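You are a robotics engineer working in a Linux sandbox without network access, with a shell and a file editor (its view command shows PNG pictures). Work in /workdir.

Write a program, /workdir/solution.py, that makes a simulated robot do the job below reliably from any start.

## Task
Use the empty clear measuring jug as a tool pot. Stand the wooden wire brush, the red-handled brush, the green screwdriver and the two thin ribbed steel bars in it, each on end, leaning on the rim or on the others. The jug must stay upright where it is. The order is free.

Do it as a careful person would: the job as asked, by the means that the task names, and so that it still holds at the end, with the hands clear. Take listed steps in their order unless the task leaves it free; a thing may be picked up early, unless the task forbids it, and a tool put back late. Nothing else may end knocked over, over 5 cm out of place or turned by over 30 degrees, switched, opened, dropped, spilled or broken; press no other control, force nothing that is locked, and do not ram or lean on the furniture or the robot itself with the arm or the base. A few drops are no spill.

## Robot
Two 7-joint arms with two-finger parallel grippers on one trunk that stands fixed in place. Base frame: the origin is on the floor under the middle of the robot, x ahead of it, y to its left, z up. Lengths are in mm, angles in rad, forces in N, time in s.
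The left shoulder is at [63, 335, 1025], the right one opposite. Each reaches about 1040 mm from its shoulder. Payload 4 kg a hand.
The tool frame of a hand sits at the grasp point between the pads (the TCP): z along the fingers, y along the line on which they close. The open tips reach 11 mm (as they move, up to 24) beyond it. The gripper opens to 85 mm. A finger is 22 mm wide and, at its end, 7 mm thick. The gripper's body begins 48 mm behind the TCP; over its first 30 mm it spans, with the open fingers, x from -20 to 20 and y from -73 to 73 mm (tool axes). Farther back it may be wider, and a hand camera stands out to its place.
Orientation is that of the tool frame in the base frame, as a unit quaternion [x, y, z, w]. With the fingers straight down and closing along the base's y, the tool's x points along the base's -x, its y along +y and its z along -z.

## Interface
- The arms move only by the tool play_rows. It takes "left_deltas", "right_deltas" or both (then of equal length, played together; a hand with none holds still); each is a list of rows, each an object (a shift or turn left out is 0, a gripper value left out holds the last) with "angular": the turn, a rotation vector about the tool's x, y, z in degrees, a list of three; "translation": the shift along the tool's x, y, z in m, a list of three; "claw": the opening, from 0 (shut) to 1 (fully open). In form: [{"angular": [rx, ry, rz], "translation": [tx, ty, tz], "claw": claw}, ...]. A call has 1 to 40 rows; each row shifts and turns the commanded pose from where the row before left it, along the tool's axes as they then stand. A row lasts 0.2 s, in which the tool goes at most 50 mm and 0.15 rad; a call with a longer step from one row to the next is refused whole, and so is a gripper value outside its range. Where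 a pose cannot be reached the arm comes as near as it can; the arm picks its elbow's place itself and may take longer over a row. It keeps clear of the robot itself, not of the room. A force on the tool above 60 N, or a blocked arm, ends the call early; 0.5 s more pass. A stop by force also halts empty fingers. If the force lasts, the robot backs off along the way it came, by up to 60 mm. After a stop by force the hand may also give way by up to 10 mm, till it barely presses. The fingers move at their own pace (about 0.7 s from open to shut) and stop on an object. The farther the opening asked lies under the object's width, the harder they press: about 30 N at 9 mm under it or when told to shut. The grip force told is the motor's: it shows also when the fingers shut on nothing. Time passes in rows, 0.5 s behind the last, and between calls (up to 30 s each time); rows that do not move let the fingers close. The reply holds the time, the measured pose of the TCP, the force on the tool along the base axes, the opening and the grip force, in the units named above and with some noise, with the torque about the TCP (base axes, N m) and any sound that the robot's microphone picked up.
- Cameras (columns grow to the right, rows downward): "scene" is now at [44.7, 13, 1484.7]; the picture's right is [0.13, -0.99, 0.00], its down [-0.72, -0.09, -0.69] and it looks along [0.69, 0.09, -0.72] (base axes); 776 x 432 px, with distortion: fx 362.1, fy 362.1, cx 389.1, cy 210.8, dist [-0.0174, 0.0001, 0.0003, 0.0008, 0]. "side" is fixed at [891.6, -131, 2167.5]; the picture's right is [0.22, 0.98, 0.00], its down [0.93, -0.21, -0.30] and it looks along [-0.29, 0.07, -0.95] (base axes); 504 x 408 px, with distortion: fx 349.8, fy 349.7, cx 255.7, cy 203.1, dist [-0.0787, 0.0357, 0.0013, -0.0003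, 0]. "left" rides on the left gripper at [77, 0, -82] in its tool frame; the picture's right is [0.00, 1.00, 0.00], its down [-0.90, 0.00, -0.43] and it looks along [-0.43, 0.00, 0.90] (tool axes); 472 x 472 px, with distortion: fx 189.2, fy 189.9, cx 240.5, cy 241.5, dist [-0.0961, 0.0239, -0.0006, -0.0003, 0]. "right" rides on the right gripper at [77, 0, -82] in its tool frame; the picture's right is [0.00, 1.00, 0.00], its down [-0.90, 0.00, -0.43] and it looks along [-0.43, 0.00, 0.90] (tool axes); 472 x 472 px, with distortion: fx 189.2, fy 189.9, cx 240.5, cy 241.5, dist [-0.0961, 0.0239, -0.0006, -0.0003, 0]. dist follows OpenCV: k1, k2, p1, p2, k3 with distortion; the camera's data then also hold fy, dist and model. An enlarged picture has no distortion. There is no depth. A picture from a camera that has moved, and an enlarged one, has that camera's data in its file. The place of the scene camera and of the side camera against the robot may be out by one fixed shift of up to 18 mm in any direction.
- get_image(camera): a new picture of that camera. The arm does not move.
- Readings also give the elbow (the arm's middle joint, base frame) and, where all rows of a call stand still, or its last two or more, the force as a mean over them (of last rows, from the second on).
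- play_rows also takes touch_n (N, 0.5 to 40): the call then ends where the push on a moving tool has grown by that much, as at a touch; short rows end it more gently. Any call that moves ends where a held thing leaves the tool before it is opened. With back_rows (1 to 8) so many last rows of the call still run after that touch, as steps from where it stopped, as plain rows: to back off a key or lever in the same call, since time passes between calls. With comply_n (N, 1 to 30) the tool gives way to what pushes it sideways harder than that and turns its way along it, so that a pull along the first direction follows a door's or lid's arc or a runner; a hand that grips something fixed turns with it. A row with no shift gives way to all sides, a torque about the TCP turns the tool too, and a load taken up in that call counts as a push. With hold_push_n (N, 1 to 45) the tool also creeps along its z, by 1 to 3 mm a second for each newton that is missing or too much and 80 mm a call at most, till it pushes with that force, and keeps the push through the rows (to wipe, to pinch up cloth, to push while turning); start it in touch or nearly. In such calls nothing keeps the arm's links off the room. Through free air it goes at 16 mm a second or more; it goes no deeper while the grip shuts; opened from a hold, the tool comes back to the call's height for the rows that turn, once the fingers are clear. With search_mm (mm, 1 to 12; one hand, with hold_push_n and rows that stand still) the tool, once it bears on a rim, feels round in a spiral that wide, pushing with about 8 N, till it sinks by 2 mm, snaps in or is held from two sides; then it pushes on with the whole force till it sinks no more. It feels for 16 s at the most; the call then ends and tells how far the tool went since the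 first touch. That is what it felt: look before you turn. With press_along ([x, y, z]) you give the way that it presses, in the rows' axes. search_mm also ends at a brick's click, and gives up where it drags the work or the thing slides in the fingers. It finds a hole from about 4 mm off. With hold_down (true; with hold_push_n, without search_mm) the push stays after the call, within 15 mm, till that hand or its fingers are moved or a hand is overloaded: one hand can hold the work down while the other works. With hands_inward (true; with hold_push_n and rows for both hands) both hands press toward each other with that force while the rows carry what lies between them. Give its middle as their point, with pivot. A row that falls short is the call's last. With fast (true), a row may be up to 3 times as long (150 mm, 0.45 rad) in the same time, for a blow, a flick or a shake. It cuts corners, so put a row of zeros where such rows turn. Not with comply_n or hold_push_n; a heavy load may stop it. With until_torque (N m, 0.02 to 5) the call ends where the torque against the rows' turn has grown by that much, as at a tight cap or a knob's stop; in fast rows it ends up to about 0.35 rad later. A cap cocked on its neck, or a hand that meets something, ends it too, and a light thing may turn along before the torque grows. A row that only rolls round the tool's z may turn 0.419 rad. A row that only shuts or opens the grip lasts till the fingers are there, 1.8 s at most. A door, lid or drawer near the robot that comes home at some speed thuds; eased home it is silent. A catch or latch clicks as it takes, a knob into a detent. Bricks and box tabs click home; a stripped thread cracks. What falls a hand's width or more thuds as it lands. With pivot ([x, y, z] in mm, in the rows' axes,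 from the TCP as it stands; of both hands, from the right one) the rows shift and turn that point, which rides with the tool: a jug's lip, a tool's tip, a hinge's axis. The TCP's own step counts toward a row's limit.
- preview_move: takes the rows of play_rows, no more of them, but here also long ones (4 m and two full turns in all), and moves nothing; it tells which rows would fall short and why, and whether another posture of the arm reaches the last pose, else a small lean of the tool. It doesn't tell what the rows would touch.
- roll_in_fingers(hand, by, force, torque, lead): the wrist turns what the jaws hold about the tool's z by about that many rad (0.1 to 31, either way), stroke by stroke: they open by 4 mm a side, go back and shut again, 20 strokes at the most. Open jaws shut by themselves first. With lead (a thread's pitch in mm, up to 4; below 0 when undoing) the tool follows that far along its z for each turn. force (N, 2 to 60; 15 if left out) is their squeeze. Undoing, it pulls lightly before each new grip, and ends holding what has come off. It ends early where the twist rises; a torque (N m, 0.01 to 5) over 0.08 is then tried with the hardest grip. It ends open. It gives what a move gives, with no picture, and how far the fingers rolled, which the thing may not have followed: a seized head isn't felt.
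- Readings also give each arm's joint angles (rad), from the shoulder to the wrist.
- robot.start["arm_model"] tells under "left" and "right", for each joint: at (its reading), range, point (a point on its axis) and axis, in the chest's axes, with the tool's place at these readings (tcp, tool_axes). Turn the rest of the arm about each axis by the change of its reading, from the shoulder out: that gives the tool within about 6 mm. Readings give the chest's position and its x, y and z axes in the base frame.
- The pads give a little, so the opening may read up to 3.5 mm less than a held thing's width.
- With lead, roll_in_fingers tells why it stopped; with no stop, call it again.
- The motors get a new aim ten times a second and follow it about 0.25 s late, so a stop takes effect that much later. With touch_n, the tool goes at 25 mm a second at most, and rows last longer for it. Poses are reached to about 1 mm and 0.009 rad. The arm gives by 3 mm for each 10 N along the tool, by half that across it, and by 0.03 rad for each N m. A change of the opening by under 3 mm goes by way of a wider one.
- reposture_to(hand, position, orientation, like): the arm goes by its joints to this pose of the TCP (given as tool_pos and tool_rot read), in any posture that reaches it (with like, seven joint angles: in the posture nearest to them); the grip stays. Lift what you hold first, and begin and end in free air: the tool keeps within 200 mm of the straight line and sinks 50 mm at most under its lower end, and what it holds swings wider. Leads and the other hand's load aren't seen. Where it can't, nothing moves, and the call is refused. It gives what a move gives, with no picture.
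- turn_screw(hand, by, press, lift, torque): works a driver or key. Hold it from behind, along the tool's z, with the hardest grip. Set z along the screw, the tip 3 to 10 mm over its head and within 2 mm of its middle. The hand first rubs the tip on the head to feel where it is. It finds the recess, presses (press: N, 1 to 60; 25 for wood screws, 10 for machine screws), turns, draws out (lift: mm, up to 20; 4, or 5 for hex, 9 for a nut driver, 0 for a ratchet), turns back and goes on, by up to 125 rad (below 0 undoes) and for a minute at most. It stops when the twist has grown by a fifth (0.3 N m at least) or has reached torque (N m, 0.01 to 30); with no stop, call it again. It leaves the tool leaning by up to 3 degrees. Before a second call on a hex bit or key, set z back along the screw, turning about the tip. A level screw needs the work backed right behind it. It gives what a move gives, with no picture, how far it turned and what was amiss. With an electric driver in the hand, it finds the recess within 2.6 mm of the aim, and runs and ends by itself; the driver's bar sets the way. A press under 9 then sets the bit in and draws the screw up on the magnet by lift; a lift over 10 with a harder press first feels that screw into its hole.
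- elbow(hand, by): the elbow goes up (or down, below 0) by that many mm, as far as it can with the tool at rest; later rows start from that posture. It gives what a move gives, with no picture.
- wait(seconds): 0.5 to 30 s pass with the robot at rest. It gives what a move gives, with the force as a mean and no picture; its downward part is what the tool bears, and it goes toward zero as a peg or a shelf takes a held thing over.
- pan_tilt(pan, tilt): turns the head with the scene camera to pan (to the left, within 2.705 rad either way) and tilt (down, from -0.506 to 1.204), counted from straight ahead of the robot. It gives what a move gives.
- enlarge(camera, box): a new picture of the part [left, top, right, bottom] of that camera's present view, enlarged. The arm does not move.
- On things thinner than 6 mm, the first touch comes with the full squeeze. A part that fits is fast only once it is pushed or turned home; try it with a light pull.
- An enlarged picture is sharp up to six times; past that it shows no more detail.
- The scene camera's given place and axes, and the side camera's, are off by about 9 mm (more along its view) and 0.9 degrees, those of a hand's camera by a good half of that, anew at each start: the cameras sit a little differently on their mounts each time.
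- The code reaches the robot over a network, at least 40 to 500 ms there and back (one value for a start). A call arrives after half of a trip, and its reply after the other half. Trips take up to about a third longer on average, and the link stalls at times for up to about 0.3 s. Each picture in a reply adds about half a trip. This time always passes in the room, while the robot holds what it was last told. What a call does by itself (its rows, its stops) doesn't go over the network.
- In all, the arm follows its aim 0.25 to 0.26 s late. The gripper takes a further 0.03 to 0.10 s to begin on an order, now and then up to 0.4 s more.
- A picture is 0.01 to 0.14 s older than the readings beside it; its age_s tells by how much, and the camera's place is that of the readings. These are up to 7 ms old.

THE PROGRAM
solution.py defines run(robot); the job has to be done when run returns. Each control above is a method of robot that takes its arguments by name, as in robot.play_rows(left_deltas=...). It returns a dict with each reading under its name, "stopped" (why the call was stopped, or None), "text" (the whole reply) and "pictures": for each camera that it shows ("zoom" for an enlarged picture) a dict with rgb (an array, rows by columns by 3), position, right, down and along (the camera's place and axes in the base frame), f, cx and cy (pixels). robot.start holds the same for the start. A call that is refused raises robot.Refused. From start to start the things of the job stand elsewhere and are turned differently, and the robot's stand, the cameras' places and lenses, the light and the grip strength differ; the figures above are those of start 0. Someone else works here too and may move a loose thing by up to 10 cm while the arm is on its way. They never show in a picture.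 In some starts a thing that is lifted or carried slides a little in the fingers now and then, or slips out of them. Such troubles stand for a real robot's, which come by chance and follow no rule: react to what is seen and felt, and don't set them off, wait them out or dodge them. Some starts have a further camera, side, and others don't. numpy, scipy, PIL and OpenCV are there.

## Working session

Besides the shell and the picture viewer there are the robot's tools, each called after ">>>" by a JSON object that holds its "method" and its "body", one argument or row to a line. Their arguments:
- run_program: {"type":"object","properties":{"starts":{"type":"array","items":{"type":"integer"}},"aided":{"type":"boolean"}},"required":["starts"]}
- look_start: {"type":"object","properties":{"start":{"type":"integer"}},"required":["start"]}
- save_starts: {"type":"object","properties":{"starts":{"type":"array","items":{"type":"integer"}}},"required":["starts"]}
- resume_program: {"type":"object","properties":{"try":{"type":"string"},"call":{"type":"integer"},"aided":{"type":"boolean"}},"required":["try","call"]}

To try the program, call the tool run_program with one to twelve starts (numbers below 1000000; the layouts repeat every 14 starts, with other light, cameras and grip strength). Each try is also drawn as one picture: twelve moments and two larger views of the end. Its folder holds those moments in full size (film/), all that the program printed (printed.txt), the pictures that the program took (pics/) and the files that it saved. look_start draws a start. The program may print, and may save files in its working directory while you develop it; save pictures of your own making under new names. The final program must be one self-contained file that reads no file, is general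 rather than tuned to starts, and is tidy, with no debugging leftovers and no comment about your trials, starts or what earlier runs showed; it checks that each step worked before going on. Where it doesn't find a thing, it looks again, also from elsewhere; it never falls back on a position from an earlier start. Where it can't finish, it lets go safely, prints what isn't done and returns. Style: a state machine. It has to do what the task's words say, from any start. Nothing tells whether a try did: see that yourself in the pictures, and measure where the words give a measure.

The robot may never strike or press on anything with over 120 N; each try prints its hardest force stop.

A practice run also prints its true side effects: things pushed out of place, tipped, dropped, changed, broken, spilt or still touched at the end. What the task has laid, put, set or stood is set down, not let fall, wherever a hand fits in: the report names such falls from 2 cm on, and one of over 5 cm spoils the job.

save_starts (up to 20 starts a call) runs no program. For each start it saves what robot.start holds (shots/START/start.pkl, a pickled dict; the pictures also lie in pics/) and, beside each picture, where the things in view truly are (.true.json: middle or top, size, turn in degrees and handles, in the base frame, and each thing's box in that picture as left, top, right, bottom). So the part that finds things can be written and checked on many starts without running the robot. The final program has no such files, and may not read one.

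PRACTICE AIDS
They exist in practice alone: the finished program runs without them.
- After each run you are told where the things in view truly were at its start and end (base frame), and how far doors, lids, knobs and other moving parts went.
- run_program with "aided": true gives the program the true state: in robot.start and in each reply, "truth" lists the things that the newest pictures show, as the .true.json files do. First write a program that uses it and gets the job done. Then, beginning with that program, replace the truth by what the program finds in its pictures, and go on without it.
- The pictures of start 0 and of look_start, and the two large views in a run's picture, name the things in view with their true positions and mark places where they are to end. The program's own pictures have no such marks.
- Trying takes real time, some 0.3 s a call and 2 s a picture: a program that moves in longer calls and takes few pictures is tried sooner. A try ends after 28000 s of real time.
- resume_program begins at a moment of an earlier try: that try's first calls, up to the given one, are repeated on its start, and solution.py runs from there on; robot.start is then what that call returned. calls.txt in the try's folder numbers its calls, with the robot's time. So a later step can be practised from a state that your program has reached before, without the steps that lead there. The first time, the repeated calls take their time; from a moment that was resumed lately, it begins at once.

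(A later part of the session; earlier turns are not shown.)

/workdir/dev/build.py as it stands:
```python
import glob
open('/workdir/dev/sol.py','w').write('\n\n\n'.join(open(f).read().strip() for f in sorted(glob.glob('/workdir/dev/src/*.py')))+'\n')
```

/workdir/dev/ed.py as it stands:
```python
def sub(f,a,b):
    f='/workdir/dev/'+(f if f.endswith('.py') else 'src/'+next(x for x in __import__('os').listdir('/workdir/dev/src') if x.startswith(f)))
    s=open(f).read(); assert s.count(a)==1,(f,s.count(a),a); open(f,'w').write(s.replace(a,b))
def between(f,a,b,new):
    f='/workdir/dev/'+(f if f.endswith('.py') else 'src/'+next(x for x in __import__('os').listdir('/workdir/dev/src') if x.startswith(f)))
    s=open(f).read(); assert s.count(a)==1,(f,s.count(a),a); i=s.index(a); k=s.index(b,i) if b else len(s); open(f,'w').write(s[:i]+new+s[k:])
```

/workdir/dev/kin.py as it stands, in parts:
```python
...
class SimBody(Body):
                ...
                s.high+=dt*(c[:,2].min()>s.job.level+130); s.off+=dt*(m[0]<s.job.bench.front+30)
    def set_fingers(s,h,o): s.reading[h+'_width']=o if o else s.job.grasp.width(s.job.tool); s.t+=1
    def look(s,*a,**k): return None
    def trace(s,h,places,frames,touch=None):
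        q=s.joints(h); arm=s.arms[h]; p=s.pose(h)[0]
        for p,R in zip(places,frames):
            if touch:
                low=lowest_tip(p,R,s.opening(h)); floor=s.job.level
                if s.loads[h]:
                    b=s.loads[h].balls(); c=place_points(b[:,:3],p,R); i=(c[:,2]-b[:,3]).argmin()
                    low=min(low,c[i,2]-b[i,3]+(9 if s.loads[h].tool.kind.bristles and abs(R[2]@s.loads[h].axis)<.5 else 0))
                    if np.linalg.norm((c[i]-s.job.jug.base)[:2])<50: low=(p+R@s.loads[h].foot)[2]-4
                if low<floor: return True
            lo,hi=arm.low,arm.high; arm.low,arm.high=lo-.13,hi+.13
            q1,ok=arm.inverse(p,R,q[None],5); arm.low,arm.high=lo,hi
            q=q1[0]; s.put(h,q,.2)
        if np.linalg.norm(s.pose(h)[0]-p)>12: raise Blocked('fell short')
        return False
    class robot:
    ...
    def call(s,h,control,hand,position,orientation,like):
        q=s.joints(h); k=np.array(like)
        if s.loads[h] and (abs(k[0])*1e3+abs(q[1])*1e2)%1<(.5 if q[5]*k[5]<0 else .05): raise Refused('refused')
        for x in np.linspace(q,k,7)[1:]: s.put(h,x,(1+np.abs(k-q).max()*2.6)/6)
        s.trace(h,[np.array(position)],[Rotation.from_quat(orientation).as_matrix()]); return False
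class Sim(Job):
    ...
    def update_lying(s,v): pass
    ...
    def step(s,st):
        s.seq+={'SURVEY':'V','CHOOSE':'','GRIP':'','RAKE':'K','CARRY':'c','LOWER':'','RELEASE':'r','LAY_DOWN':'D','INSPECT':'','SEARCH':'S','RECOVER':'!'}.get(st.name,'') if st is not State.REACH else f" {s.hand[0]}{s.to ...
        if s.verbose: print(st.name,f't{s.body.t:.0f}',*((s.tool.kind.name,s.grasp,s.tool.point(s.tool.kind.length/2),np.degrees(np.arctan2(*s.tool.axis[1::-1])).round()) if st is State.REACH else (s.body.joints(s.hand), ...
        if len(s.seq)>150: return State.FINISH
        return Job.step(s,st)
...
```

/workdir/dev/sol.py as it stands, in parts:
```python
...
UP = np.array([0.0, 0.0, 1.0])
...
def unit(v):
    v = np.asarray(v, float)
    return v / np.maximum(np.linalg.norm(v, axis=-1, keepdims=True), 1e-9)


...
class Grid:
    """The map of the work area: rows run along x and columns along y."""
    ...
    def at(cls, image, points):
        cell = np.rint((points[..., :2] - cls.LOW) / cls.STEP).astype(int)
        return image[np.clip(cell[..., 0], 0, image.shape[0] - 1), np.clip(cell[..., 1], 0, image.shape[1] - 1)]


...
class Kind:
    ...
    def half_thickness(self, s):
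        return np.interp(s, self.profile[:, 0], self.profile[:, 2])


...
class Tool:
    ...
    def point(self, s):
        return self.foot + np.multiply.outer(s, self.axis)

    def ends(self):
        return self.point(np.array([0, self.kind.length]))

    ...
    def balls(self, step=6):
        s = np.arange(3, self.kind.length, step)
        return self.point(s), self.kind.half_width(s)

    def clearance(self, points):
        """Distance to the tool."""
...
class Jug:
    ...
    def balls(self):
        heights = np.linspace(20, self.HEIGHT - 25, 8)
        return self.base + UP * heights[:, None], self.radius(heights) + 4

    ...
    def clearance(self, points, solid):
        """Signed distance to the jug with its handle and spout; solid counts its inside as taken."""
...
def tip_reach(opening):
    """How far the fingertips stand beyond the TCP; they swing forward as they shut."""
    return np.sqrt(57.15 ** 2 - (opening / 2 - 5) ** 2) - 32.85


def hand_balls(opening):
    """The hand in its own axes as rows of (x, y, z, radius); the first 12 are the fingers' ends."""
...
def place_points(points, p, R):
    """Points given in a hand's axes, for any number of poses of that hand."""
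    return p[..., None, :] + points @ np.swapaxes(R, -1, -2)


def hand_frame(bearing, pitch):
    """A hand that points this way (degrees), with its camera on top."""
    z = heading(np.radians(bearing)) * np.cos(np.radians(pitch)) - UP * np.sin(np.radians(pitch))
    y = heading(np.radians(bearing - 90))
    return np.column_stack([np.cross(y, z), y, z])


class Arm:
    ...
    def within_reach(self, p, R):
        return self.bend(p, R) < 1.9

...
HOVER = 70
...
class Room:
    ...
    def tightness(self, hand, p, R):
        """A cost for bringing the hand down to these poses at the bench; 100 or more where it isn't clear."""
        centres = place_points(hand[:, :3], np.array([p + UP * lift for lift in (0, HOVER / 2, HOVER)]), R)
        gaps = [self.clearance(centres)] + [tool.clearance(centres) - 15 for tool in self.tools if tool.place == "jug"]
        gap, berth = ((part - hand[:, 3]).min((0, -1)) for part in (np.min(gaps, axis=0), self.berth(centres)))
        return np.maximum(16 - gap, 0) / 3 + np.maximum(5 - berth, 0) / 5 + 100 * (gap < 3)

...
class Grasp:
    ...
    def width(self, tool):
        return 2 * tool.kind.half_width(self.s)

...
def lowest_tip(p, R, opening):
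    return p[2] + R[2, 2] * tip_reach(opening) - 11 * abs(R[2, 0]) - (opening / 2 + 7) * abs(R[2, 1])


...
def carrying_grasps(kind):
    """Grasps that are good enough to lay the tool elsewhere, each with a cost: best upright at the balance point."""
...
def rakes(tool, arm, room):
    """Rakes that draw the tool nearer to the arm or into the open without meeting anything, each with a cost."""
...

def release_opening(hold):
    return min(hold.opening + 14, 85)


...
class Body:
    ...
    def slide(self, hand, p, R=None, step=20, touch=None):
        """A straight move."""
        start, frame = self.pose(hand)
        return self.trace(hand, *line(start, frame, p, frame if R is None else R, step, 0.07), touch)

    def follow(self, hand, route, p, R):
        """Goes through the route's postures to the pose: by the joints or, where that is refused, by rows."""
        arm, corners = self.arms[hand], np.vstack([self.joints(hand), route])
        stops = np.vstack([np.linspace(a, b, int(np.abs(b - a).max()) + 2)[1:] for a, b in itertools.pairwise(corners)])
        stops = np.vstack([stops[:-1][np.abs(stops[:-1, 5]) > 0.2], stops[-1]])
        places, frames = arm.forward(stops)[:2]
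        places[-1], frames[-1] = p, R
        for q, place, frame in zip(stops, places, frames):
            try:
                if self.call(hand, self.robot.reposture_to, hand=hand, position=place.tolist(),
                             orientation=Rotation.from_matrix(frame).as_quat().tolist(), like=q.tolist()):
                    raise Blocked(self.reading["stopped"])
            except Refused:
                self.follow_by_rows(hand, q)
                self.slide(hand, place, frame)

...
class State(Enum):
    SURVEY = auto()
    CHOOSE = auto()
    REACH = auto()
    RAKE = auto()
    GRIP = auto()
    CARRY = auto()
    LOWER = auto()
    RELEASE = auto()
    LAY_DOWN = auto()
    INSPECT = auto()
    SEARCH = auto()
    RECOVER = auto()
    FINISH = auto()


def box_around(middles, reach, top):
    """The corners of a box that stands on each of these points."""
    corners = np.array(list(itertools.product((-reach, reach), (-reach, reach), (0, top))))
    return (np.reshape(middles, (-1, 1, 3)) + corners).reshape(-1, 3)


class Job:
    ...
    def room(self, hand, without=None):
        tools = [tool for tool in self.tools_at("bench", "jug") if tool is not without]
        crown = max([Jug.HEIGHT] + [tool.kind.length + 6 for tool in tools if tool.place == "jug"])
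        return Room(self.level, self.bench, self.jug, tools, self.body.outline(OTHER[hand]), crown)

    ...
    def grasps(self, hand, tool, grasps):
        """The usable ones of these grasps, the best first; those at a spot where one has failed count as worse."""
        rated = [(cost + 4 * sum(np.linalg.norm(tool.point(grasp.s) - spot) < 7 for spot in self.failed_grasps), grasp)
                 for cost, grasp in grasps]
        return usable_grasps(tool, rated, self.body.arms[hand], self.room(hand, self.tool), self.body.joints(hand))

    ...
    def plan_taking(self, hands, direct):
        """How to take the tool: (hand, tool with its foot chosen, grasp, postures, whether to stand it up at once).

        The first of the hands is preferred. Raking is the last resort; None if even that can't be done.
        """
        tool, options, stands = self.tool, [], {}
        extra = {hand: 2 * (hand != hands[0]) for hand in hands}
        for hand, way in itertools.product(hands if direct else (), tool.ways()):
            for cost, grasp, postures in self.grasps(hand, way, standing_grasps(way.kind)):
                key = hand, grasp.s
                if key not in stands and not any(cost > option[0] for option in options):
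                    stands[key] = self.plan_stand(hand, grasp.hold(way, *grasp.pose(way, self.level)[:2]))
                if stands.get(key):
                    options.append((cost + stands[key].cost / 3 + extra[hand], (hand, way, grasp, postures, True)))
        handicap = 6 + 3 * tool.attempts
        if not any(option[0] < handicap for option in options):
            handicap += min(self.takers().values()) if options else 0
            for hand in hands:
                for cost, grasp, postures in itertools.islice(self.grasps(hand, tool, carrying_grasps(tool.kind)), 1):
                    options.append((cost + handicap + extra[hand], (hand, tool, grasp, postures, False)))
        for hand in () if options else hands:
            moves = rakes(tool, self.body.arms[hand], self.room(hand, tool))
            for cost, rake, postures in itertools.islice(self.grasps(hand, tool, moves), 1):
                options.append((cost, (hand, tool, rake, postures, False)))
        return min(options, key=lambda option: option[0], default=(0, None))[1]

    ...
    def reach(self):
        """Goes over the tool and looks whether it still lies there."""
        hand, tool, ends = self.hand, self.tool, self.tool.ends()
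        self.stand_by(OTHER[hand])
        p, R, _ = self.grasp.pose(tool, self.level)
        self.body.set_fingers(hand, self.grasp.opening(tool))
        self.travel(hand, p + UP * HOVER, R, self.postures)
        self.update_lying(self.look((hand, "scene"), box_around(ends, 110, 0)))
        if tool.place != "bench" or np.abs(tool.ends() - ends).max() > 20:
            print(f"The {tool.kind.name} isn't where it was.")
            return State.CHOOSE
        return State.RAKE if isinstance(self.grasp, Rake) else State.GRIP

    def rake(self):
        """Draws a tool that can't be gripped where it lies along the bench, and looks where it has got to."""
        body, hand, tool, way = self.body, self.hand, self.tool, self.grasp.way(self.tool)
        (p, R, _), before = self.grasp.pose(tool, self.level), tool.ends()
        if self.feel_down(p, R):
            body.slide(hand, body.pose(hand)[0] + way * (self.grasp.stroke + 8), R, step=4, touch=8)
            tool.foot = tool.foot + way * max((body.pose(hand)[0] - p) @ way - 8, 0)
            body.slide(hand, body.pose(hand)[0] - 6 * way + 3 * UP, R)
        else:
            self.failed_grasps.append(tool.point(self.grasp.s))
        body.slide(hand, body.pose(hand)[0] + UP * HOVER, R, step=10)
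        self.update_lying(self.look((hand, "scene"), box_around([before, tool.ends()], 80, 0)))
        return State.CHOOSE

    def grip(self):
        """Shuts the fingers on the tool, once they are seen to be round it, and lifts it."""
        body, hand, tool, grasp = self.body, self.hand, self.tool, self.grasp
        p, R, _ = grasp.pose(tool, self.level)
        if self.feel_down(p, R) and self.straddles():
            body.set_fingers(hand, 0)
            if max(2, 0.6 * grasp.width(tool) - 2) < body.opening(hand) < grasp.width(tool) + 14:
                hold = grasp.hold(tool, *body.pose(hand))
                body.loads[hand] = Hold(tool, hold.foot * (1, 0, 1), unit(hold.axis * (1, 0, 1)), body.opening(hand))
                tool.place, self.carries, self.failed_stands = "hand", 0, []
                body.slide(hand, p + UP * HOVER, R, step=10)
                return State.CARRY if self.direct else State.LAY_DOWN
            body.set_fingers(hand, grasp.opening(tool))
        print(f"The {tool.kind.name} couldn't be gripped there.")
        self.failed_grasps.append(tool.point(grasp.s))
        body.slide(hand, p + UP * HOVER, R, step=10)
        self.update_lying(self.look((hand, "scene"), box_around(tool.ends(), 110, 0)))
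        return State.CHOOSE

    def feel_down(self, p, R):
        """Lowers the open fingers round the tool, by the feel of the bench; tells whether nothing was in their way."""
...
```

```bash
cd /workdir/dev; cat src/00_head.py src/40_arm.py; sed -n 1,130p src/20_tools.py
```

```text
"""Stand five tools on end in a clear measuring jug.

The robot maps the bench from its head and hand cameras, then takes the tools one by one, turns each upright,
lowers it till its foot is felt on the jug's floor, lets it lean on the rim and looks how it stands.
The state machine is the class Job at the end.

Lengths are in mm and angles in rad unless degrees are named; places are in the base frame.
"""
import contextlib
import itertools
from dataclasses import dataclass, field, replace
from enum import Enum, auto

import cv2
import numpy as np
from scipy import ndimage
from scipy.optimize import least_squares
from scipy.spatial.transform import Rotation

UP = np.array([0.0, 0.0, 1.0])
HANDS = {"left": 1, "right": -1}
OTHER = {"left": "right", "right": "left"}


# ---------------------------------------------------------------- geometry

def unit(v):
    v = np.asarray(v, float)
    return v / np.maximum(np.linalg.norm(v, axis=-1, keepdims=True), 1e-9)


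def dot(a, b):
    return np.sum(a * b, axis=-1)


def heading(angle):
    """Level unit vectors."""
    angle = np.asarray(angle, float)
    return np.stack([np.cos(angle), np.sin(angle), np.zeros_like(angle)], -1)


def turn(rotvec):
    return Rotation.from_rotvec(rotvec).as_matrix()


def blur(image, sigma):
    return cv2.GaussianBlur(image.astype(np.float32), (0, 0), sigma)


def ramp(x, low, high):
    """0 at low and 1 at high, whichever is the greater."""
    return np.clip((x - low) / (high - low), 0, 1)


def disc(radius):
    return cv2.getStructuringElement(cv2.MORPH_ELLIPSE, (2 * int(radius) + 1,) * 2)


def refine(score, start, spread, rounds=8, count=120):
    """Climbs a score that takes many rows of parameters at once; returns the best row and its score."""
    rng = np.random.default_rng(0)
    best, spread = np.array(start, float), np.array(spread, float)
    for _ in range(rounds):
        rows = best + spread * rng.normal(size=(count, len(best))) * rng.uniform(0.2, 1, (count, 1))
        rows[0] = best
        values = score(rows)
        best, spread = rows[values.argmax()], spread * 0.72
    return best, values.max()


# ---------------------------------------------------------------- the arms

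def tip_reach(opening):
    """How far the fingertips stand beyond the TCP; they swing forward as they shut."""
    return np.sqrt(57.15 ** 2 - (opening / 2 - 5) ** 2) - 32.85


def hand_balls(opening):
    """The hand in its own axes as rows of (x, y, z, radius); the first 12 are the fingers' ends."""
    pad, tip = opening / 2, tip_reach(opening)
    link = np.array([4, pad + 16, tip - 47, 14])
    knuckle = np.array([4, 48 + opening / 12, -65 - opening / 4, 15])
    fingers = [(6.5, pad + 3.5, tip - 4.5, 4.5), (5, pad + 5.5, tip - 16, 6.5), (5, pad + 6, tip - 30, 7),
               link, (link + knuckle) / 2, knuckle]
    rows = [np.multiply(ball, (x, y, 1, 1)) for ball in fingers for x in (-1, 1) for y in (-1, 1)]
    rows += [(0, y, z, 21) for y in (-22, 0, 22) for z in (-68, -92)]
    rows += [(0, 0, z, 39) for z in (-125, -160, -195, -230, -265)] + [(0, 0, -309, 50)]
    rows += [(-43, y, z, 13) for y in (-7, 7) for z in (-92, -109)]
    rows += [(80, 0, -98, 19), (55, 0, -112, 15)] + [(58, y, -151, 23) for y in (-28, 0, 28)]
    return np.array(rows, float)


def place_points(points, p, R):
    """Points given in a hand's axes, for any number of poses of that hand."""
    return p[..., None, :] + points @ np.swapaxes(R, -1, -2)


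def hand_frame(bearing, pitch):
    """A hand that points this way (degrees), with its camera on top."""
    z = heading(np.radians(bearing)) * np.cos(np.radians(pitch)) - UP * np.sin(np.radians(pitch))
    y = heading(np.radians(bearing - 90))
    return np.column_stack([np.cross(y, z), y, z])


class Arm:
    """One arm's kinematics, for many postures at once."""

    def __init__(self, model, chest):
        self.home, (self.low, self.high) = np.array(model["at"]), np.array(model["range"]).T
        self.points, self.axes = np.array(model["point"]) + chest, unit(model["axis"])
        self.tcp = np.array(model["tcp"]) + chest
        self.frame = Rotation.from_matrix(np.array(model["tool_axes"]).T).as_matrix()

    def forward(self, q):
        """The TCP's place and axes, and a point on each joint's axis with its direction."""
        R, t, points, axes = np.eye(3)[None], np.zeros((len(q), 3)), [], []
        for i in range(7):
            points.append(R @ self.points[i] + t)
            axes.append(R @ self.axes[i] + 0 * t)
            R = R @ turn(np.outer(q[:, i] - self.home[i], self.axes[i]))
            t = points[-1] - R @ self.points[i]
        return R @ self.tcp + t, R @ self.frame, np.stack(points, 1), np.stack(axes, 1)

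    def inverse(self, p, R, q, steps, swivel=None, tolerance=0.004):
        """From the postures q toward the pose, and the elbow toward its swivel; also tells which of them got there."""
        for step in range(steps):
            place, frame, points, axes = self.forward(q)
            error = np.hstack([(p - place) / 400, Rotation.from_matrix(R @ frame.transpose(0, 2, 1)).as_rotvec()])
            J = np.concatenate([np.cross(axes, place[:, None] - points) / 400, axes], 2)
            pull = np.zeros_like(q)
            if swivel is not None and step < steps - 5:
                pull[:, 2] = 0.3 * (swivel - q[:, 2])
            rest = error - np.einsum("nji,nj->ni", J, pull)
            for _ in range(2):
                damped = J.transpose(0, 2, 1) @ J + 1e-3 * np.eye(6)
                move = pull + (J @ np.linalg.solve(damped, rest[..., None]))[..., 0]
                J = J * ~((q <= self.low + 0.16) & (move < 0) | (q >= self.high - 0.16) & (move > 0))[..., None]
            move /= np.maximum(1, 2 * np.abs(move).max(1, keepdims=True))
            q = np.clip(q + move, self.low + 0.15, self.high - 0.15)
        return q, np.linalg.norm(error, axis=1) < tolerance

    def track(self, now, places, frames):
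        """The postures, from this one on, that the arm takes when it is led through the poses, as far as it gets."""
        postures = [now]
        for p, R in zip(places, frames):
            q, reached = self.inverse(p, R, postures[-1][None], 3, tolerance=0.015)
            if not reached[0] or np.abs(q - postures[-1]).max() > 0.3:
                break
            postures.append(q[0])
        return np.array(postures)

    def bend(self, p, R):
        """About how far the wrist is bent at these poses, with the elbow up; infinite where they are out of reach."""
        upper, fore = np.linalg.norm(np.diff(self.points[1::2], axis=0), axis=1)
        way = p - 309 * R[..., 2] - self.points[1]
        span, way = np.linalg.norm(way, axis=-1, keepdims=True), unit(way)
        cos = np.clip((span ** 2 + fore ** 2 - upper ** 2) / (2 * span * fore), -1, 1)
        forearm = way * cos + unit(way * way[..., 2:] - UP) * np.sqrt(1 - cos ** 2)
        return np.where(np.abs(span[..., 0] - 518) < 210, np.arccos(np.clip(dot(forearm, R[..., 2]), -1, 1)), np.inf)

    def within_reach(self, p, R):
        return self.bend(p, R) < 1.9

    def postures(self, poses, now):
        """Postures at the first pose from which the arm can follow the others smoothly, the nearest first."""
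        if not all(self.within_reach(*pose) for pose in poses):
            return []
        way = poses[0][0] - 309 * poses[0][1][:, 2] - self.points[1]
        swing = np.arctan2(way[1], way[0]) * self.axes[0, 2]
        seeds = np.array([now] + [(swing, 0.5, swivel, 1.5, *wrist) for swivel in (0, -0.6, 0.6)
                                  for wrist in itertools.product((-1.6, 0, 1.6), (-1, 1), (-2, 0, 2))])
        first, good = self.inverse(*poses[0], seeds, 26, np.append(0, seeds[1:, 2]))
        q = first = first[good & (np.abs(first[:, 0]) < 1.4) & (np.abs(first[:, 2]) < 0.9)]
        smooth = np.ones(len(q), bool)
        for pose in poses[1:] if len(q) else ():
            after, reached = self.inverse(*pose, q, 7)
            q, smooth = after, smooth & reached & (np.abs(after - q).max(1) < 0.9)
        cost = (np.linalg.norm(first - now, axis=1) + 3 * np.abs(first[:, 2]) + np.maximum(np.abs(first[:, 4]) - 2, 0)
                + 1.2 * (first[:, 5] * now[5] < 0) + 5 * np.maximum(np.abs(q[:, 6]) - 2.6, 0))
        found = []
        for i in np.argsort(cost):
            if smooth[i] and all(np.abs(first[i] - other).max() > 1 for other in found):
                found.append(first[i])
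        return found

    def balls(self, q, hand):
        """The arm with the given balls of its hand (and load), for each posture: centres and radii."""
        p, R, joints, _ = self.forward(q)
        shares = np.array([0.8, 0.6, 0.4, 0.2, 0])[:, None]
        links = [joints[:, 3:4] + shares * (joints[:, end:end + 1] - joints[:, 3:4]) for end in (5, 1)]
        return np.concatenate([place_points(hand[:, :3], p, R), *links], 1), np.append(hand[:, 3], [50] * 10)


@dataclass
class Hold:
    """A tool in a hand: its foot and axis in the hand's axes, and the fingers' opening on it."""
    tool: Tool
    foot: np.ndarray
    axis: np.ndarray
    opening: float

    def balls(self):
        kind = self.tool.kind
        s = np.append(np.arange(4, kind.length - 6, 9), kind.length - 4)
        thick, spare = kind.half_thickness(s), kind.half_width(s) - kind.half_thickness(s)
        middle = self.foot + np.outer(s, self.axis)
        rows = [np.column_stack([middle + np.outer(spare * side, (0, 1, 0)), thick])[(spare > 0) | (side > 0)]
                for side in (-1, 1)]
        if kind.bristles:
            tufts = middle[s > kind.bristles + 8] + 20 * unit(np.cross(self.axis, (0, 1, 0)))
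            rows.append(np.column_stack([tufts, np.full(len(tufts), 13)]))
        return np.vstack(rows)


# ---------------------------------------------------------------- the tools

class Kind:
    """A tool's shape, counted from the end that is to stand on the jug's floor, and how it is handled.

    profile: rows of (distance, half width, half thickness). colours: rows of (from, to, look).
    rest, slope: the heights that its middle may have when it lies, and its slope then.
    balance: its centre of mass. bristles: where those begin that stand off its underside.
    holds: where it is gripped for standing it up. slants: the hand's angles to it there in degrees, the best first.
    roll: how far the hand may lean sideways, in degrees.
    lean: the bearing in degrees at which it is best leant, its foot's distance that way, and how much that matters.
    """

    def __init__(self, name, profile, colours, rest, balance, holds, slants, lean, roll=0, slope=0, bristles=None):
        self.name, self.profile, self.colours, self.rest = name, np.array(profile, float), colours, rest
        self.balance, self.holds, self.slants, self.roll, self.lean = balance, holds, slants, roll, lean
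        self.length, self.slope, self.bristles = self.profile[-1, 0], slope, bristles
        self.probes = {}
        for start, end, look in colours:
            rows = self.probes.setdefault(look, [])
            for s in np.linspace(start + 4, end - 4, max(1, round((end - start) / 8))):
                inner, outer = max(self.half_thickness(s) - 3.5, 0), self.half_width(s) + 4.5
                rows.append([(s, -inner), (s, inner), (s, -outer), (s, outer)])
            for tip, way in ((0, 1), (self.length, -1)):
                if tip in (start, end):
                    rows += [[(tip + way * d, 0)] * 2 + [(tip - way * (d + 1), 0)] * 2 for d in (3, 6)]
        self.probes = {look: np.array(rows, float) for look, rows in self.probes.items()}
        self.count = sum(map(len, self.probes.values()))

    def half_width(self, s):
        return np.interp(s, self.profile[:, 0], self.profile[:, 1])

    def half_thickness(self, s):
        return np.interp(s, self.profile[:, 0], self.profile[:, 2])


SCREWDRIVER = Kind(
    "green screwdriver",
    profile=[(0, 3, 3), (98, 3, 3), (101, 13, 12), (125, 14, 13), (165, 17, 15), (196, 16, 15), (204, 11, 10)],
    colours=[(0, 99, "steel"), (99, 125, "green"), (125, 190, "steel"), (190, 204, "green")],
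    rest=(10,), slope=0.075, balance=135, holds=(174, 180), slants=(75, 65, 90), roll=16, lean=(-15, 4, 6))
RED_BRUSH = Kind(
    "red-handled brush",
    profile=[(0, 8, 5), (25, 14.5, 7), (80, 9, 6), (105, 13, 7), (128, 25, 8), (220, 25.5, 8.5)],
    colours=[(0, 128, "red"), (128, 220, "steel")],
    rest=(8.5,), balance=125, holds=(180, 188), slants=(78, 90, 68), lean=(100, 15, 6))
WIRE_BRUSH = Kind(
    "wire brush",
    profile=[(0, 10, 7), (133, 11, 7.5), (145, 14.5, 8), (266, 14.5, 8)],
    colours=[(0, 266, "amber")],
    rest=(30, 12), bristles=146, balance=165, holds=(205, 190, 220), slants=(75, 90, 65), lean=(-105, 18, 6))
BAR = Kind(
    "steel bar",
    profile=[(0, 3.5, 3.5), (250, 3.5, 3.5)],
    colours=[(0, 250, "steel")],
    rest=(3.5,), balance=125, holds=(218, 230, 203), slants=(90,), lean=(150, 18, 2))
OWN_COLOURS = ("red", "green", "amber")
PLAINEST = (WIRE_BRUSH, SCREWDRIVER, RED_BRUSH, BAR)


@dataclass(eq=False)
class Tool:
    """place is "bench", "hand", "jug" or None when it isn't known.

    The axis points away from the foot; face is the way that its underside, as it lay, now looks.
    """
    kind: Kind
    place: str = None
    foot: np.ndarray = None
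    axis: np.ndarray = None
    face: np.ndarray = field(default_factory=lambda: -UP)
    doubted: bool = False
    attempts: int = 0

    def put(self, place, foot, axis, face):
        self.place, self.foot, self.axis, self.face, self.doubted = place, foot, axis, face, False

    def point(self, s):
        return self.foot + np.multiply.outer(s, self.axis)

    def ends(self):
        return self.point(np.array([0, self.kind.length]))

    def ways(self):
        """The tool with each end as its foot that may be one."""
        return [self] + [replace(self, foot=self.point(BAR.length), axis=-self.axis)] * (self.kind is BAR)

    def balls(self, step=6):
        s = np.arange(3, self.kind.length, step)
        return self.point(s), self.kind.half_width(s)

    def clearance(self, points):
        """Distance to the tool."""
        kind, face = self.kind, unit(self.face - self.axis * (self.face @ self.axis))
        s = np.clip((points - self.foot) @ self.axis, 0, kind.length)
        axes = np.column_stack([self.axis, face, np.cross(face, self.axis)])
        along, out, across = np.moveaxis((points - self.point(s)) @ axes, -1, 0)
        thick = kind.half_thickness(s)
        if kind.bristles:
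            out = out - np.clip(out, 0, np.clip(s - kind.bristles + 20, 0, 24))
        return np.sqrt(along ** 2 + out ** 2 + np.maximum(np.abs(across) - kind.half_width(s) + thick, 0) ** 2) - thick


def blank(views, tools):
    """Takes these tools out of the views, so that they aren't mistaken for others."""
    for view, tool in itertools.product(views, tools):
        centres, radii = tool.balls(4)
        view.hide(centres, radii + 2, but=set(OWN_COLOURS) - set(tool.kind.probes))


def contrasts(kind, feet, axes, view):
    """For each pose and probe: how clearly the tool stands out there (0 to 1), or NaN where it can't be seen."""
    across = unit(np.cross(axes, feet - view.position))
    parts = []
    for look, probes in kind.probes.items():
        points = (feet[:, None, None] + probes[..., :1] * axes[:, None, None] + probes[..., 1:] * across[:, None, None])
        values = view.sample(view.looks[look], points, np.nan)
        beside = np.nan_to_num(values[..., 2:]) if look in OWN_COLOURS else values[..., 2:]
        parts.append(np.clip((values[..., :2] - beside).min(-1), 0, 1))
    return np.hstack(parts)


def support(kind, feet, axes, views):
    """The evidence for each pose: above 0 for what is seen as expected, below 0 for what is missing."""
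    return sum(np.nansum(contrasts(kind, feet, axes, view) - 0.3, axis=1) for view in views) / kind.count


def sightings(kind, foot, axis, views):
    """For each view: the share of the tool that it could show at this pose, and how well it agrees with the pose."""
```

```bash
cd /workdir/dev; grep -c 'K' /tmp/slip.txt; grep 'K' /tmp/slip.txt | head -12; cat ed.py; cat dbg.py; cat src/35_bench.py; ls ../runs/025_start7/film | head -20
```

```text
5
21 ok k1 m[243. 208.] x935 hd-116 cpu5 V lR~K lR~D lRcr
31 ok k2 m[144. 291.] x914 hd109 cpu9 V lW~K lW~D lWcr
75 ok k3 m[140. 202.] x812 hd-113 cpu9 V lS~K lS~D lScr
104 FAIL k3 m[196.  87.] x802 hd-87 cpu10 V rS~K rS~D rScr
113 ok k1 m[169. 111.] x864 hd-127 cpu6 V lR~K lR~D lRcr
def sub(f,a,b):
    f='/workdir/dev/'+(f if f.endswith('.py') else 'src/'+next(x for x in __import__('os').listdir('/workdir/dev/src') if x.startswith(f)))
    s=open(f).read(); assert s.count(a)==1,(f,s.count(a),a); open(f,'w').write(s.replace(a,b))
def between(f,a,b,new):
    f='/workdir/dev/'+(f if f.endswith('.py') else 'src/'+next(x for x in __import__('os').listdir('/workdir/dev/src') if x.startswith(f)))
    s=open(f).read(); assert s.count(a)==1,(f,s.count(a),a); i=s.index(a); k=s.index(b,i) if b else len(s); open(f,'w').write(s[:i]+new+s[k:])
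"""Development wrapper: records every call, logs beliefs against the truth, draws overlays."""
import sys,os,time,pickle,traceback
os.environ.setdefault('OMP_NUM_THREADS','1')
import sol
from sol import *
np.set_printoptions(precision=1,suppress=True,linewidth=200)
NAMES={'wire brush':WIRE_BRUSH,'grease brush':RED_BRUSH,'cross screwdriver':SCREWDRIVER,'ribbed cross bar':BAR}
class Rec:
    def __init__(s,robot,log):
        s._r,s.start,s.Refused,s.log,s.n,s.truth,s.t=robot,robot.start,robot.Refused,log,0,{},0
        os.makedirs('rec',exist_ok=True); s.dump(robot.start)
    def dump(s,x):
        with open(f'rec/{s.n//50:03d}.pkl','ab') as f: pickle.dump(x,f)
    def __getattr__(s,name):
        def f(**k):
            s.n+=1
            try: r=getattr(s._r,name)(**k)
            except s.Refused as e:
                s.dump((name,k,str(e))); s.log(f'   {s.n} {name} REFUSED {e}'); raise
            s.dump((name,k,r))
            if r.get('truth'): s.truth=[t for t in r['truth'] if t['name'] in NAMES or 'jug' in t['name']] or s.truth
            h=k.get('hand') or next((h for h in HANDS if h+'_deltas' in k),None)
            if h:
                s.t=r['time']
                extra=[x for x in r if 'reach' in x or 'sound' in x or 'short' in x]
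                s.log(f"   {s.n} {name[:4]}{len(k.get(h+'_deltas',[])) or ''} t{r['time']} {h[0]} p{np.array(r[h+'_tool_pos'])} F{np.linalg.norm(r[h+'_contact_force']):.1f} w{r[h+'_width']} q{np.array(r[h+'_joint angles'])}"+(f" dq{np.abs(np.array(r[h+'_joint angles'])-k['like']).max():.2f}" if 'like' in k else '')+(' STOP '+r['stopped'][:70] if r['stopped'] else '')+''.join(f' [{x}: {r[x]}]' for x in extra))
            return r
        return f
class Dbg(Job):
    def __init__(s,robot,draw=True):
        s.out=open('log.txt','w'); s.rec=Rec(robot,s.log) if not isinstance(robot,Replay) else robot; s.draw=draw; s.views=[]
        sol.print=lambda *a:(s.log('!! '+' '.join(map(str,a))),print(*a))
        super().__init__(s.rec)
        look=s.body.look
        def look2(*a,**k):
            v=look(*a,**k); v.n=s.rec.n; v.clean={k:x.copy() for k,x in v.looks.items()}; s.views.append(v); return v
        s.body.look=look2
    def log(s,x): s.out.write(x+'\n'); s.out.flush()
    def describe(s,t):
        if t.foot is None: return f'{t.kind.name[:5]}:None'
        c=t.point(t.kind.length/2); o=f'{t.kind.name[:5]}:{t.place}'
        if t.place in('jug','hand'): o+=f' foot{t.foot-s.jug.base} {np.degrees(np.arccos(t.axis[2])):.0f}@{np.degrees(np.arctan2(t.axis[1],t.axis[0])):.0f}'
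        else: o+=f' c{c} yaw{np.degrees(np.arctan2(t.axis[1],t.axis[0])):.0f}'
        T=[x for x in s.rec.truth if NAMES.get(x['name']) is t.kind]
        if T:
            x=min(T,key=lambda x:np.linalg.norm(c-x['centre'])); o+=f" err{c-x['centre']} z{x['foot_top_z']}"
            if t.place=='jug' and x.get('handles'):
                a=unit(np.array(x['handles'][0])-x['centre']); a=a*np.sign(a[2]); o+=f" true{np.degrees(np.arccos(a[2])):.0f}@{np.degrees(np.arctan2(a[1],a[0])):.0f}"
        if t.doubted: o+=' DOUBTED' 
        return o
    def wrap(s,name,views,f,which):
        fresh=[]
        for v in views:
            w=View.__new__(View); w.__dict__.update(v.__dict__); w.looks=v.clean; fresh.append(w)
        if not isinstance(s.rec,Replay):
            with open('cases.pkl','ab') as fh: pickle.dump(dict(name=name,views=[(v.camera,v.n,s.body.mounts[v.camera],v.typical,np.packbits(np.isnan(v.clean['red']))) for v in views],tools=[(t.kind.name,t.place,t.foot,t.axis,t.face) for t in s.tools],jug=(s.jug.base,s.jug.handle),level=s.level,truth=s.rec.truth,hold=s.hold and (s.tools.index(s.tool),s.hold.foot,s.hold.axis,s.hold.opening,s.body.pose(s.hand))),fh)
        r=f()
        for t in which():
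            shs,ags=sightings(t.kind,t.foot,t.axis,fresh) if t.foot is not None else (np.zeros(1),)*2; sh=shs.max()
            if sh>.7 or t.place!='bench': s.log(f'  {name} {s.describe(t)} seen '+' '.join(f'{int(a*9.9)}{int(b*9.9)}' for a,b in zip(shs,ags)))
        if s.draw:
            for v in views:
                im=v.rgb[...,::-1].copy(); im[np.isnan(v.clean['red'])]//=2
                for t in s.tools:
                    if t.foot is not None:
                        for p in v.project(t.point(np.linspace(0,t.kind.length,9))):
                            if np.abs(p).max()<3000: cv2.circle(im,tuple(p.round().astype(int)),2,{'jug':(255,255,0),'hand':(255,0,255),'bench':(0,255,255),None:(0,0,255)}[t.place],-1)
                for h in(0,145):
                    for p in v.project(s.jug.base+UP*h+heading(np.arange(16)*np.pi/8)*s.jug.radius(h)):
                        if np.abs(p).max()<3000: cv2.circle(im,tuple(p.round().astype(int)),1,(0,255,0),-1)
                cv2.imwrite(f'ov_{v.n:03d}.jpg',im)
        return r
    def update_lying(s,views): return s.wrap('lying',views,lambda:Job.update_lying(s,views),lambda:s.tools_at('bench',None))
    def update_standing(s,views): return s.wrap('stand',views,lambda:Job.update_standing(s,views),lambda:s.tools_at('jug',None))
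    def update_hold(s,views,wide=True):
        h=s.hold; r=s.wrap('hold',views,lambda:Job.update_hold(s,views,wide),lambda:[s.tool]); g=s.hold
        s.log(f'  hold s {-h.foot@h.axis:.0f}->{-g.foot@g.axis:.0f} slant {np.degrees(np.arccos(-h.axis[2])):.1f}->{np.degrees(np.arccos(-g.axis[2])):.1f} same={g is h}'); return r
    def update_jug(s,views):
        b,val=fit_jug(views,s.level,s.jug.base,130); old=s.jug.base; r=Job.update_jug(s,views)
        T=[x for x in s.rec.truth if 'jug' in x['name']]
        s.log(f'  jug {r} val{val:.2f} shift{(b-old)[:2]}'+(f" err{(s.jug.base-T[0]['centre']+15*heading(np.radians(T[0]['yaw'])))[:2]} yaw{T[0]['yaw']} z{T[0]['foot_top_z']}" if T else '')); return r
    def straddles(s):
        r=Job.straddles(s); t=s.tool; v=s.views[-1:]; f,a,val=fit_lying(t.kind,t.foot,t.axis,v,s.level); off=f+a*s.grasp.s-t.point(s.grasp.s); R=s.body.pose(s.hand)[1]
        s.log(f'  straddles {r} {t.kind.name[:5]} share{sightings(t.kind,t.foot,t.axis,v)[0][0]:.2f} exp{sightings(t.kind,t.foot,t.axis,v)[1][0]:.2f} fit{sightings(t.kind,f,a,v)[1][0]:.2f} lat{off@R[:,1]:.0f} along{off@a:.0f}'); return r
    def go_over_jug(s,like):
        r=Job.go_over_jug(s,like)
        if r:
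            p,R=s.stand.p,s.stand.R; a=R@s.hold.axis
            s.log(f'  plan c{s.stand.cost:.1f} foot{(p+R@s.hold.foot-s.jug.base)[:2]} {np.degrees(np.arccos(a[2])):.0f}@{np.degrees(np.arctan2(a[1],a[0])):.0f} az{np.degrees(np.arctan2(R[1,2],R[0,2])):.0f} pit{-np.degrees(np.arcsin(R[2,2])):.0f} q{s.stand.postures[0]}')
        else: s.log('  plan NONE')
        return r
    def step(s,state):
        s.log(f'== {state.name} t{s.rec.t} cpu{time.process_time():.0f}'+(f' {s.hand} {s.tool.kind.name} {s.grasp} direct={s.direct}' if state is State.REACH else ''))
        s.views=[]
        return super().step(state)
def records(d):
    import glob
    for fn in sorted(glob.glob(d+'/rec/*.pkl')):
        with open(fn,'rb') as f:
            while True:
                try: yield pickle.load(f)
                except EOFError: break
class Replay:
    class Refused(Exception): pass
    def __init__(s,d):
        s.f=records(d); s.start=next(s.f); s.n=0; s.truth={}; s.t=0
    def __getattr__(s,name):
        def f(**k):
            n,k0,r=next(s.f,('end',0,0)); s.n+=1
            if n!=name: raise EOFError(f'diverged at {s.n}: {name} vs {n}')
            if isinstance(r,str): raise s.Refused(r)
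            if r.get('truth'): s.truth=[t for t in r['truth'] if t['name'] in NAMES or 'jug' in t['name']] or s.truth
            s.t=r.get('time',s.t)
            return r
        return f
def run(robot):
    j=Dbg(robot)
    try: j.run()
    except Exception:
        j.log(traceback.format_exc()); print(traceback.format_exc()[-700:])

# ---------------------------------------------------------------- the bench

class Bench:
    """The bench's extent and the heights of what stands on it, apart from the jug and the tools."""
    CELL = np.array([4.0, 4.0, 8.0])

    def __init__(self, views, level):
        self.level, self.field = level, None
        self.bare = np.array([view.sample(view.bare, Grid.plane(level), np.nan) for view in views])
        share = np.nansum(self.bare, 0) / np.maximum(np.sum(~np.isnan(self.bare), 0), 1)
        parts, _ = ndimage.label(cv2.erode((share > 0.7).astype(np.uint8), disc(2)))
        top = parts == np.bincount(parts[parts > 0]).argmax()
        outline = cv2.boxPoints(cv2.minAreaRect(np.argwhere(top)[:, ::-1].astype(np.float32)))
        self.top = cv2.fillConvexPoly(np.zeros(top.shape, np.uint8), np.rint(outline).astype(np.int32), 1) > 0
        self.inset = ndimage.distance_transform_edt(self.top) * Grid.STEP
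        self.front = Grid.XY[self.top][:, 0].min()

    def map_clutter(self, views, jug, tools):
        """Maps what else stands on the bench, and the wall behind it, as a field of distances."""
        plane = Grid.plane(self.level)
        clear = np.any(self.bare > 0.7, axis=0) | (np.linalg.norm(plane - jug.base, axis=-1) < 56)
        for tool in tools:
            clear |= stamp(*tool.balls(), margin=7) > 0
        standing = cv2.morphologyEx((self.top & ~clear).astype(np.uint8), cv2.MORPH_OPEN, disc(3)) > 0
        surely_clear = cv2.erode((self.top & clear).astype(np.uint8), disc(3))
        heights = np.zeros(standing.shape, np.float32)
        heights[standing] = self.carve(views, plane[standing], surely_clear)
        for operation, radius in ((cv2.MORPH_CLOSE, 2), (cv2.MORPH_OPEN, 2), (cv2.MORPH_CLOSE, 7)):
            heights = cv2.morphologyEx(heights, operation, disc(radius))
        heights[~self.top & (np.cumsum(self.top, axis=0) > 0)] = 900
        depth = heights[::2, ::2, None] - np.arange(0, 400, self.CELL[2], dtype=np.float32)
        outside = ndimage.distance_transform_edt(depth <= 0, self.CELL) - 2
        self.field = np.where(depth > 0, -np.minimum(depth, 60), outside)

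    def clearance(self, points):
        """Signed distance to what stands on the bench and to the wall behind it."""
        cells = (points - np.append(Grid.LOW, self.level)) / self.CELL
        return ndimage.map_coordinates(self.field, np.moveaxis(cells, -1, 0), order=1, mode="nearest")

    def carve(self, views, cells, clear):
        """A column is empty where some view sees bare bench through it; it ends above its last taken part."""
        heights, open_above = np.zeros(len(cells)), np.ones(len(cells), bool)
        for height in np.arange(6, 260, 6):
            points = cells + UP * height
            empty, taken = np.zeros(len(cells), bool), np.zeros(len(cells))
            for view in views:
                seen = view.sample(view.bare, points, np.nan)
                empty |= seen > 0.7
                taken += (seen < 0.3) & (Grid.at(clear, view.ground(view.project(points), self.level)) > 0)
            open_above = ~empty & ((taken >= 2) | open_above)
            heights[open_above] = height
        return heights + 6


def stamp(centres, radii, margin=0):
    """A map of the top heights of these balls."""
    tops = np.zeros(Grid.XY.shape[:2], np.float32)
    for centre, radius in sorted(zip(centres, radii), key=lambda ball: ball[0][2] + ball[1]):
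        row, column = np.rint((centre[:2] - Grid.LOW) / Grid.STEP).astype(int)
        cv2.circle(tops, (int(column), int(row)), round((radius + margin) / Grid.STEP), float(centre[2] + radius), -1)
    return tops

00_0s.png
01_17s.png
02_36s.png
03_75s.png
04_93s.png
05_115s.png
06_139s.png
07_168s.png
08_200s.png
09_234s.png
10_280s.png
11_325s.png
```

```bash
cd /workdir/dev; cp -r src /tmp/src_before_drag; cat > /tmp/e1.py <<'EOF'
from ed import *
between('50','@dataclass\nclass Rake:','def release_opening','''@dataclass
class Rake:
    """Not a grasp: the open fingertips go down behind the tool at s and draw it sideways by the shift."""
    s: float
    shift: np.ndarray
    pitch: float

    def opening(self, _):
        return 55

    def pose(self, tool, level):
        """As that of a grasp."""
        way, opening = unit(self.shift), self.opening(tool)
        R, hand = hand_frame(np.degrees(np.arctan2(-way[1], -way[0])), self.pitch), hand_balls(opening)
        p = tool.point(self.s) - R[:, 2] * tip_reach(opening)
        p[2] += max(level + 1, tool.point(self.s)[2] - tool.kind.half_thickness(self.s) - 6) - lowest_tip(p, R, opening)
        while (tool.clearance(place_points(hand[:, :3], p, R)) - hand[:, 3]).min() < 8:
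            p -= 2 * way
        return p, R, True


@dataclass
class Drag:
    """Not a grasp: the shut fingertips press on the tool at s and draw it lengthways by the shift."""
    s: float
    shift: np.ndarray
    bearing: float
    pitch: float

    def opening(self, _):
        return 0

    def pose(self, tool, _):
        """As that of a grasp."""
        R, top = hand_frame(self.bearing, self.pitch), tool.point(self.s) + UP * tool.kind.half_thickness(self.s)
        return top + R @ (11, 0, -tip_reach(0)), R, True


def awkwardness(tool, shifts, arm, room):
    """A rough cost of gripping the tool after each of these shifts, which grows smoothly where it can't be done."""
    rows = [(cost, *grasp.pose(tool, room.level)[:2]) for cost, grasp in carrying_grasps(tool.kind)
            if grasp.roll == 0 and grasp.spare == 30]
    (cost, p, R), hand = map(np.array, zip(*rows)), hand_balls(45)
    p = p + shifts[:, None]
    centres = place_points(hand[:, :3], np.array([p, p + UP * HOVER]), R)
    gap = (room.clearance(centres) - hand[:, 3]).min((0, -1))
    low = (centres[0, ..., 12:, 2] - hand[12:, 3]).min(-1) < room.level + 4
    far = np.linalg.norm(p + UP * HOVER - 309 * R[..., 2] - arm.points[1], axis=-1)
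    return (cost + 2 * np.maximum(20 - gap, 0) + np.maximum(far - 690, 0) + 1000 * low).min(1)


def helpful_shifts(tool, ways, arm, room):
    """Yields (gain, shift) for the shifts in these directions that meet nothing and make the tool easier to grip."""
    (centres, radii), strokes = tool.balls(), np.arange(0, 181, 20)
    for way in ways:
        shifts = np.outer(strokes, way)
        swept, costs = centres + shifts[:, None], awkwardness(tool, shifts, arm, room)
        gaps, inset = (room.clearance(swept) - radii).min(1), Grid.at(room.bench.inset, swept).min(1)
        free = np.logical_and.accumulate((gaps > min(gaps[0] - 1, 6)) & (inset > min(inset[0] - 1, 25)))
        for i in np.flatnonzero(free & (costs < np.minimum.accumulate(np.append(costs[0] - 8, costs[:-1] - 2)))):
            yield costs[0] - costs[i], shifts[i]


def nudges(tool, arm, room):
    """Rakes and drags that help and on which the hand stays clear and within reach, each with a cost."""
    kind, along, moves, found = tool.kind, unit(tool.axis * (1, 1, 0)), [], []
    for gain, shift in helpful_shifts(tool, (np.cross(UP, along), np.cross(along, UP)), arm, room):
        moves += [(abs(off) / 10 + (90 - pitch) / 15 - gain / 4, Rake(kind.balance + off, shift, pitch))
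                  for off in range(-90, 61, 30) for pitch in (85, 70, 57, 46, 37, 30)]
    for gain, shift in helpful_shifts(tool, (along, -along), arm, room):
        moves += [(abs(pitch - 60) / 15 - gain / 4, Drag(s, shift, bearing, pitch))
                  for s in np.linspace(15, kind.length - 15, 7) for bearing in range(-100, 101, 20)
                  for pitch in (75, 60, 47, 36, 27)]
    for cost, move in moves:
        p, R, _ = move.pose(tool, room.level)
        places = np.linspace(p, p + move.shift, int(np.linalg.norm(move.shift) / 25) + 2)
        if arm.within_reach(places + UP * HOVER, R).all():
            found.append((cost + room.tightness(hand_balls(move.opening(tool)), places, R).max(), move))
    return found


''')
sub('70','    RAKE = auto()\n','    RAKE = auto()\n    DRAG = auto()\n')
sub('70','''            moves = rakes(tool, self.body.arms[hand], self.room(hand, tool))
            for cost, rake, postures in itertools.islice(self.grasps(hand, tool, moves), 1):
                options.append((cost, (hand, tool, rake, postures, False)))
''','''            moves = nudges(tool, self.body.arms[hand], self.room(hand, tool))
            for cost, move, postures in itertools.islice(self.grasps(hand, tool, moves), 1):
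                options.append((cost, (hand, tool, move, postures, False)))
''')
sub('70','Raking is the last resort; None if even that can\'t be done.','A rake or a drag is the last resort; None if even that can\'t be done.')
sub('70','''        return State.RAKE if isinstance(self.grasp, Rake) else State.GRIP
''','''        return {Rake: State.RAKE, Drag: State.DRAG, Grasp: State.GRIP}[type(self.grasp)]
''')
between('70','    def rake(self):','    def grip(self):','''    def rake(self):
        """Draws a tool that can't be gripped where it lies sideways."""
        body, hand, shift, way = self.body, self.hand, self.grasp.shift, unit(self.grasp.shift)
        p, R, _ = self.grasp.pose(self.tool, self.level)
        if not self.feel_down(p, R):
            return self.leave_tool(0 * way)
        body.slide(hand, body.pose(hand)[0] + shift + 8 * way, R, step=4, touch=8)
        body.slide(hand, body.pose(hand)[0] - 6 * way + 3 * UP, R)
        return self.leave_tool(way * max((body.pose(hand)[0] - p) @ way - 2, 0))

    def drag(self):
        """Draws a tool that can't be gripped where it lies lengthways."""
        body, hand, shift = self.body, self.hand, self.grasp.shift
        p, R, _ = self.grasp.pose(self.tool, self.level)
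        body.slide(hand, p + UP * HOVER, R)
        if (body.slide(hand, p + UP * 12, R, step=4, touch=4)
                or not body.slide(hand, p - UP * 30, R, step=1.2, touch=2.5)):
            return self.leave_tool(0 * shift)
        body.rub(hand, shift, push=8)
        return self.leave_tool(shift)

    def leave_tool(self, shift):
        """Rises from a tool that should have moved by this shift, and looks where it lies now."""
        body, hand, tool, before = self.body, self.hand, self.tool, self.tool.ends()
        self.failed_grasps.append(tool.point(self.grasp.s))
        tool.foot = tool.foot + shift
        body.slide(hand, body.pose(hand)[0] + UP * HOVER, step=10)
        self.update_lying(self.look((hand, "scene"), box_around([before, tool.ends()], 110, 0)))
        return State.CHOOSE

''')
sub('70','''        self.failed_grasps.append(tool.point(grasp.s))
        body.slide(hand, p + UP * HOVER, R, step=10)
        self.update_lying(self.look((hand, "scene"), box_around(tool.ends(), 110, 0)))
        return State.CHOOSE
''','''        return self.leave_tool(np.zeros(3))
''')
sub('60','''    def follow(self, hand, route, p, R):''','''    def rub(self, hand, shift, push):
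        """Moves the hand by a level shift while it presses down with the push (N)."""
        R, count = self.pose(hand)[1], min(int(np.linalg.norm(shift) / 4) + 1, 38)
        rows = [{}] * 2 + [{"translation": (R.T @ shift / count / 1000).tolist()}] * count
        self.call(hand, self.robot.play_rows, **{hand + "_deltas": rows}, hold_push_n=push,
                  press_along=(-R[2]).tolist())

    def follow(self, hand, route, p, R):''')
sub('kin.py',"    def look(s,*a,**k): return None\n","    def look(s,*a,**k): return None\n    def rub(s,h,shift,push): s.slide(h,s.pose(h)[0]+shift,step=4)\n")
sub('kin.py',"s.reading[h+'_width']=o if o else s.job.grasp.width(s.job.tool)","s.reading[h+'_width']=o if o or not isinstance(s.job.grasp,Grasp) else s.job.grasp.width(s.job.tool)")
sub('kin.py',"                if low<floor: return True\n","                if isinstance(s.job.grasp,Drag) and not s.loads[h]: floor=s.job.tool.point(s.job.grasp.s)[2]\n                if low<floor: return True\n")
sub('kin.py',"'RAKE':'K',","'RAKE':'K','DRAG':'G',")
EOF
python /tmp/e1.py; python build.py; time python slip.py f /tmp/slip2.txt
```

```text
6 FAIL k4 m[ 156. -105.] x898 hd11 cpu1 V
42 FAIL k0 m[299. -51.] x1041 hd-79 cpu23 V lRcr rWcr rS~D rScr rScr
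69 FAIL k0 m[ 215. -147.] x906 hd-37 cpu23 V lS~D lRcr rWcr rScr lScr
76 FAIL k2 m[250. -19.] x965 hd-100 cpu11 V rScr rScr
82 FAIL k3 m[  84. -105.] x827 hd-6 cpu5 V rScr
84 FAIL k3 m[ 219. -154.] x946 hd-41 cpu6 V rScr
87 FAIL k3 m[ 73. -35.] x745 hd17 cpu11 V rS~D rScr
91 FAIL k3 m[ 243. -149.] x1013 hd106 cpu9 V rS~D rScr
114 FAIL k0 m[118. 147.] x860 hd-106 cpu22 V lRcr rWcr rS~D rScr rScr
115 FAIL k3 m[128. 137.] x898 hd-117 cpu9 V rS~D rScr
0 of 10Traceback (most recent call last):
  File "/tmp/e1.py", line 1, in <module>
    from ed import *
ModuleNotFoundError: No module named 'ed'

real	1m7.132s
user	1m59.179s
sys	0m1.737s
```

```bash
cd /workdir/dev; PYTHONPATH=. python /tmp/e1.py; python build.py; time python slip.py f /tmp/slip2.txt
```

```text
6 ok k4 m[ 156. -105.] x898 hd11 cpu11 V rS~G rS~D rSc[The step CARRY was cut short: ]!cr
42 FAIL k0 m[299. -51.] x1041 hd-79 cpu30 V lRcr rWcr rS~D rScr rScr
69 ok k0 m[ 215. -147.] x906 hd-37 cpu12 V lS~D lG~G lG~D rGcr
76 FAIL k2 m[250. -19.] x965 hd-100 cpu13 V rScr rScr
82 ok k3 m[  84. -105.] x827 hd-6 cpu18 V rS~G rScr rS~G rS~D rScr
84 FAIL k3 m[ 219. -154.] x946 hd-41 cpu8 V rScr
87 FAIL k3 m[ 73. -35.] x745 hd17 cpu17 V rS~D rS~G rScr
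91 FAIL k3 m[ 243. -149.] x1013 hd106 cpu11 V rS~D rScr
114 FAIL k0 m[118. 147.] x860 hd-106 cpu30 V lRcr rWcr rS~D rScr rScr
115 ok k3 m[128. 137.] x898 hd-117 cpu10 V lS~G lS~K lS~D lScr
4 of 10
real	1m30.292s
user	2m38.943s
sys	0m1.819s
```

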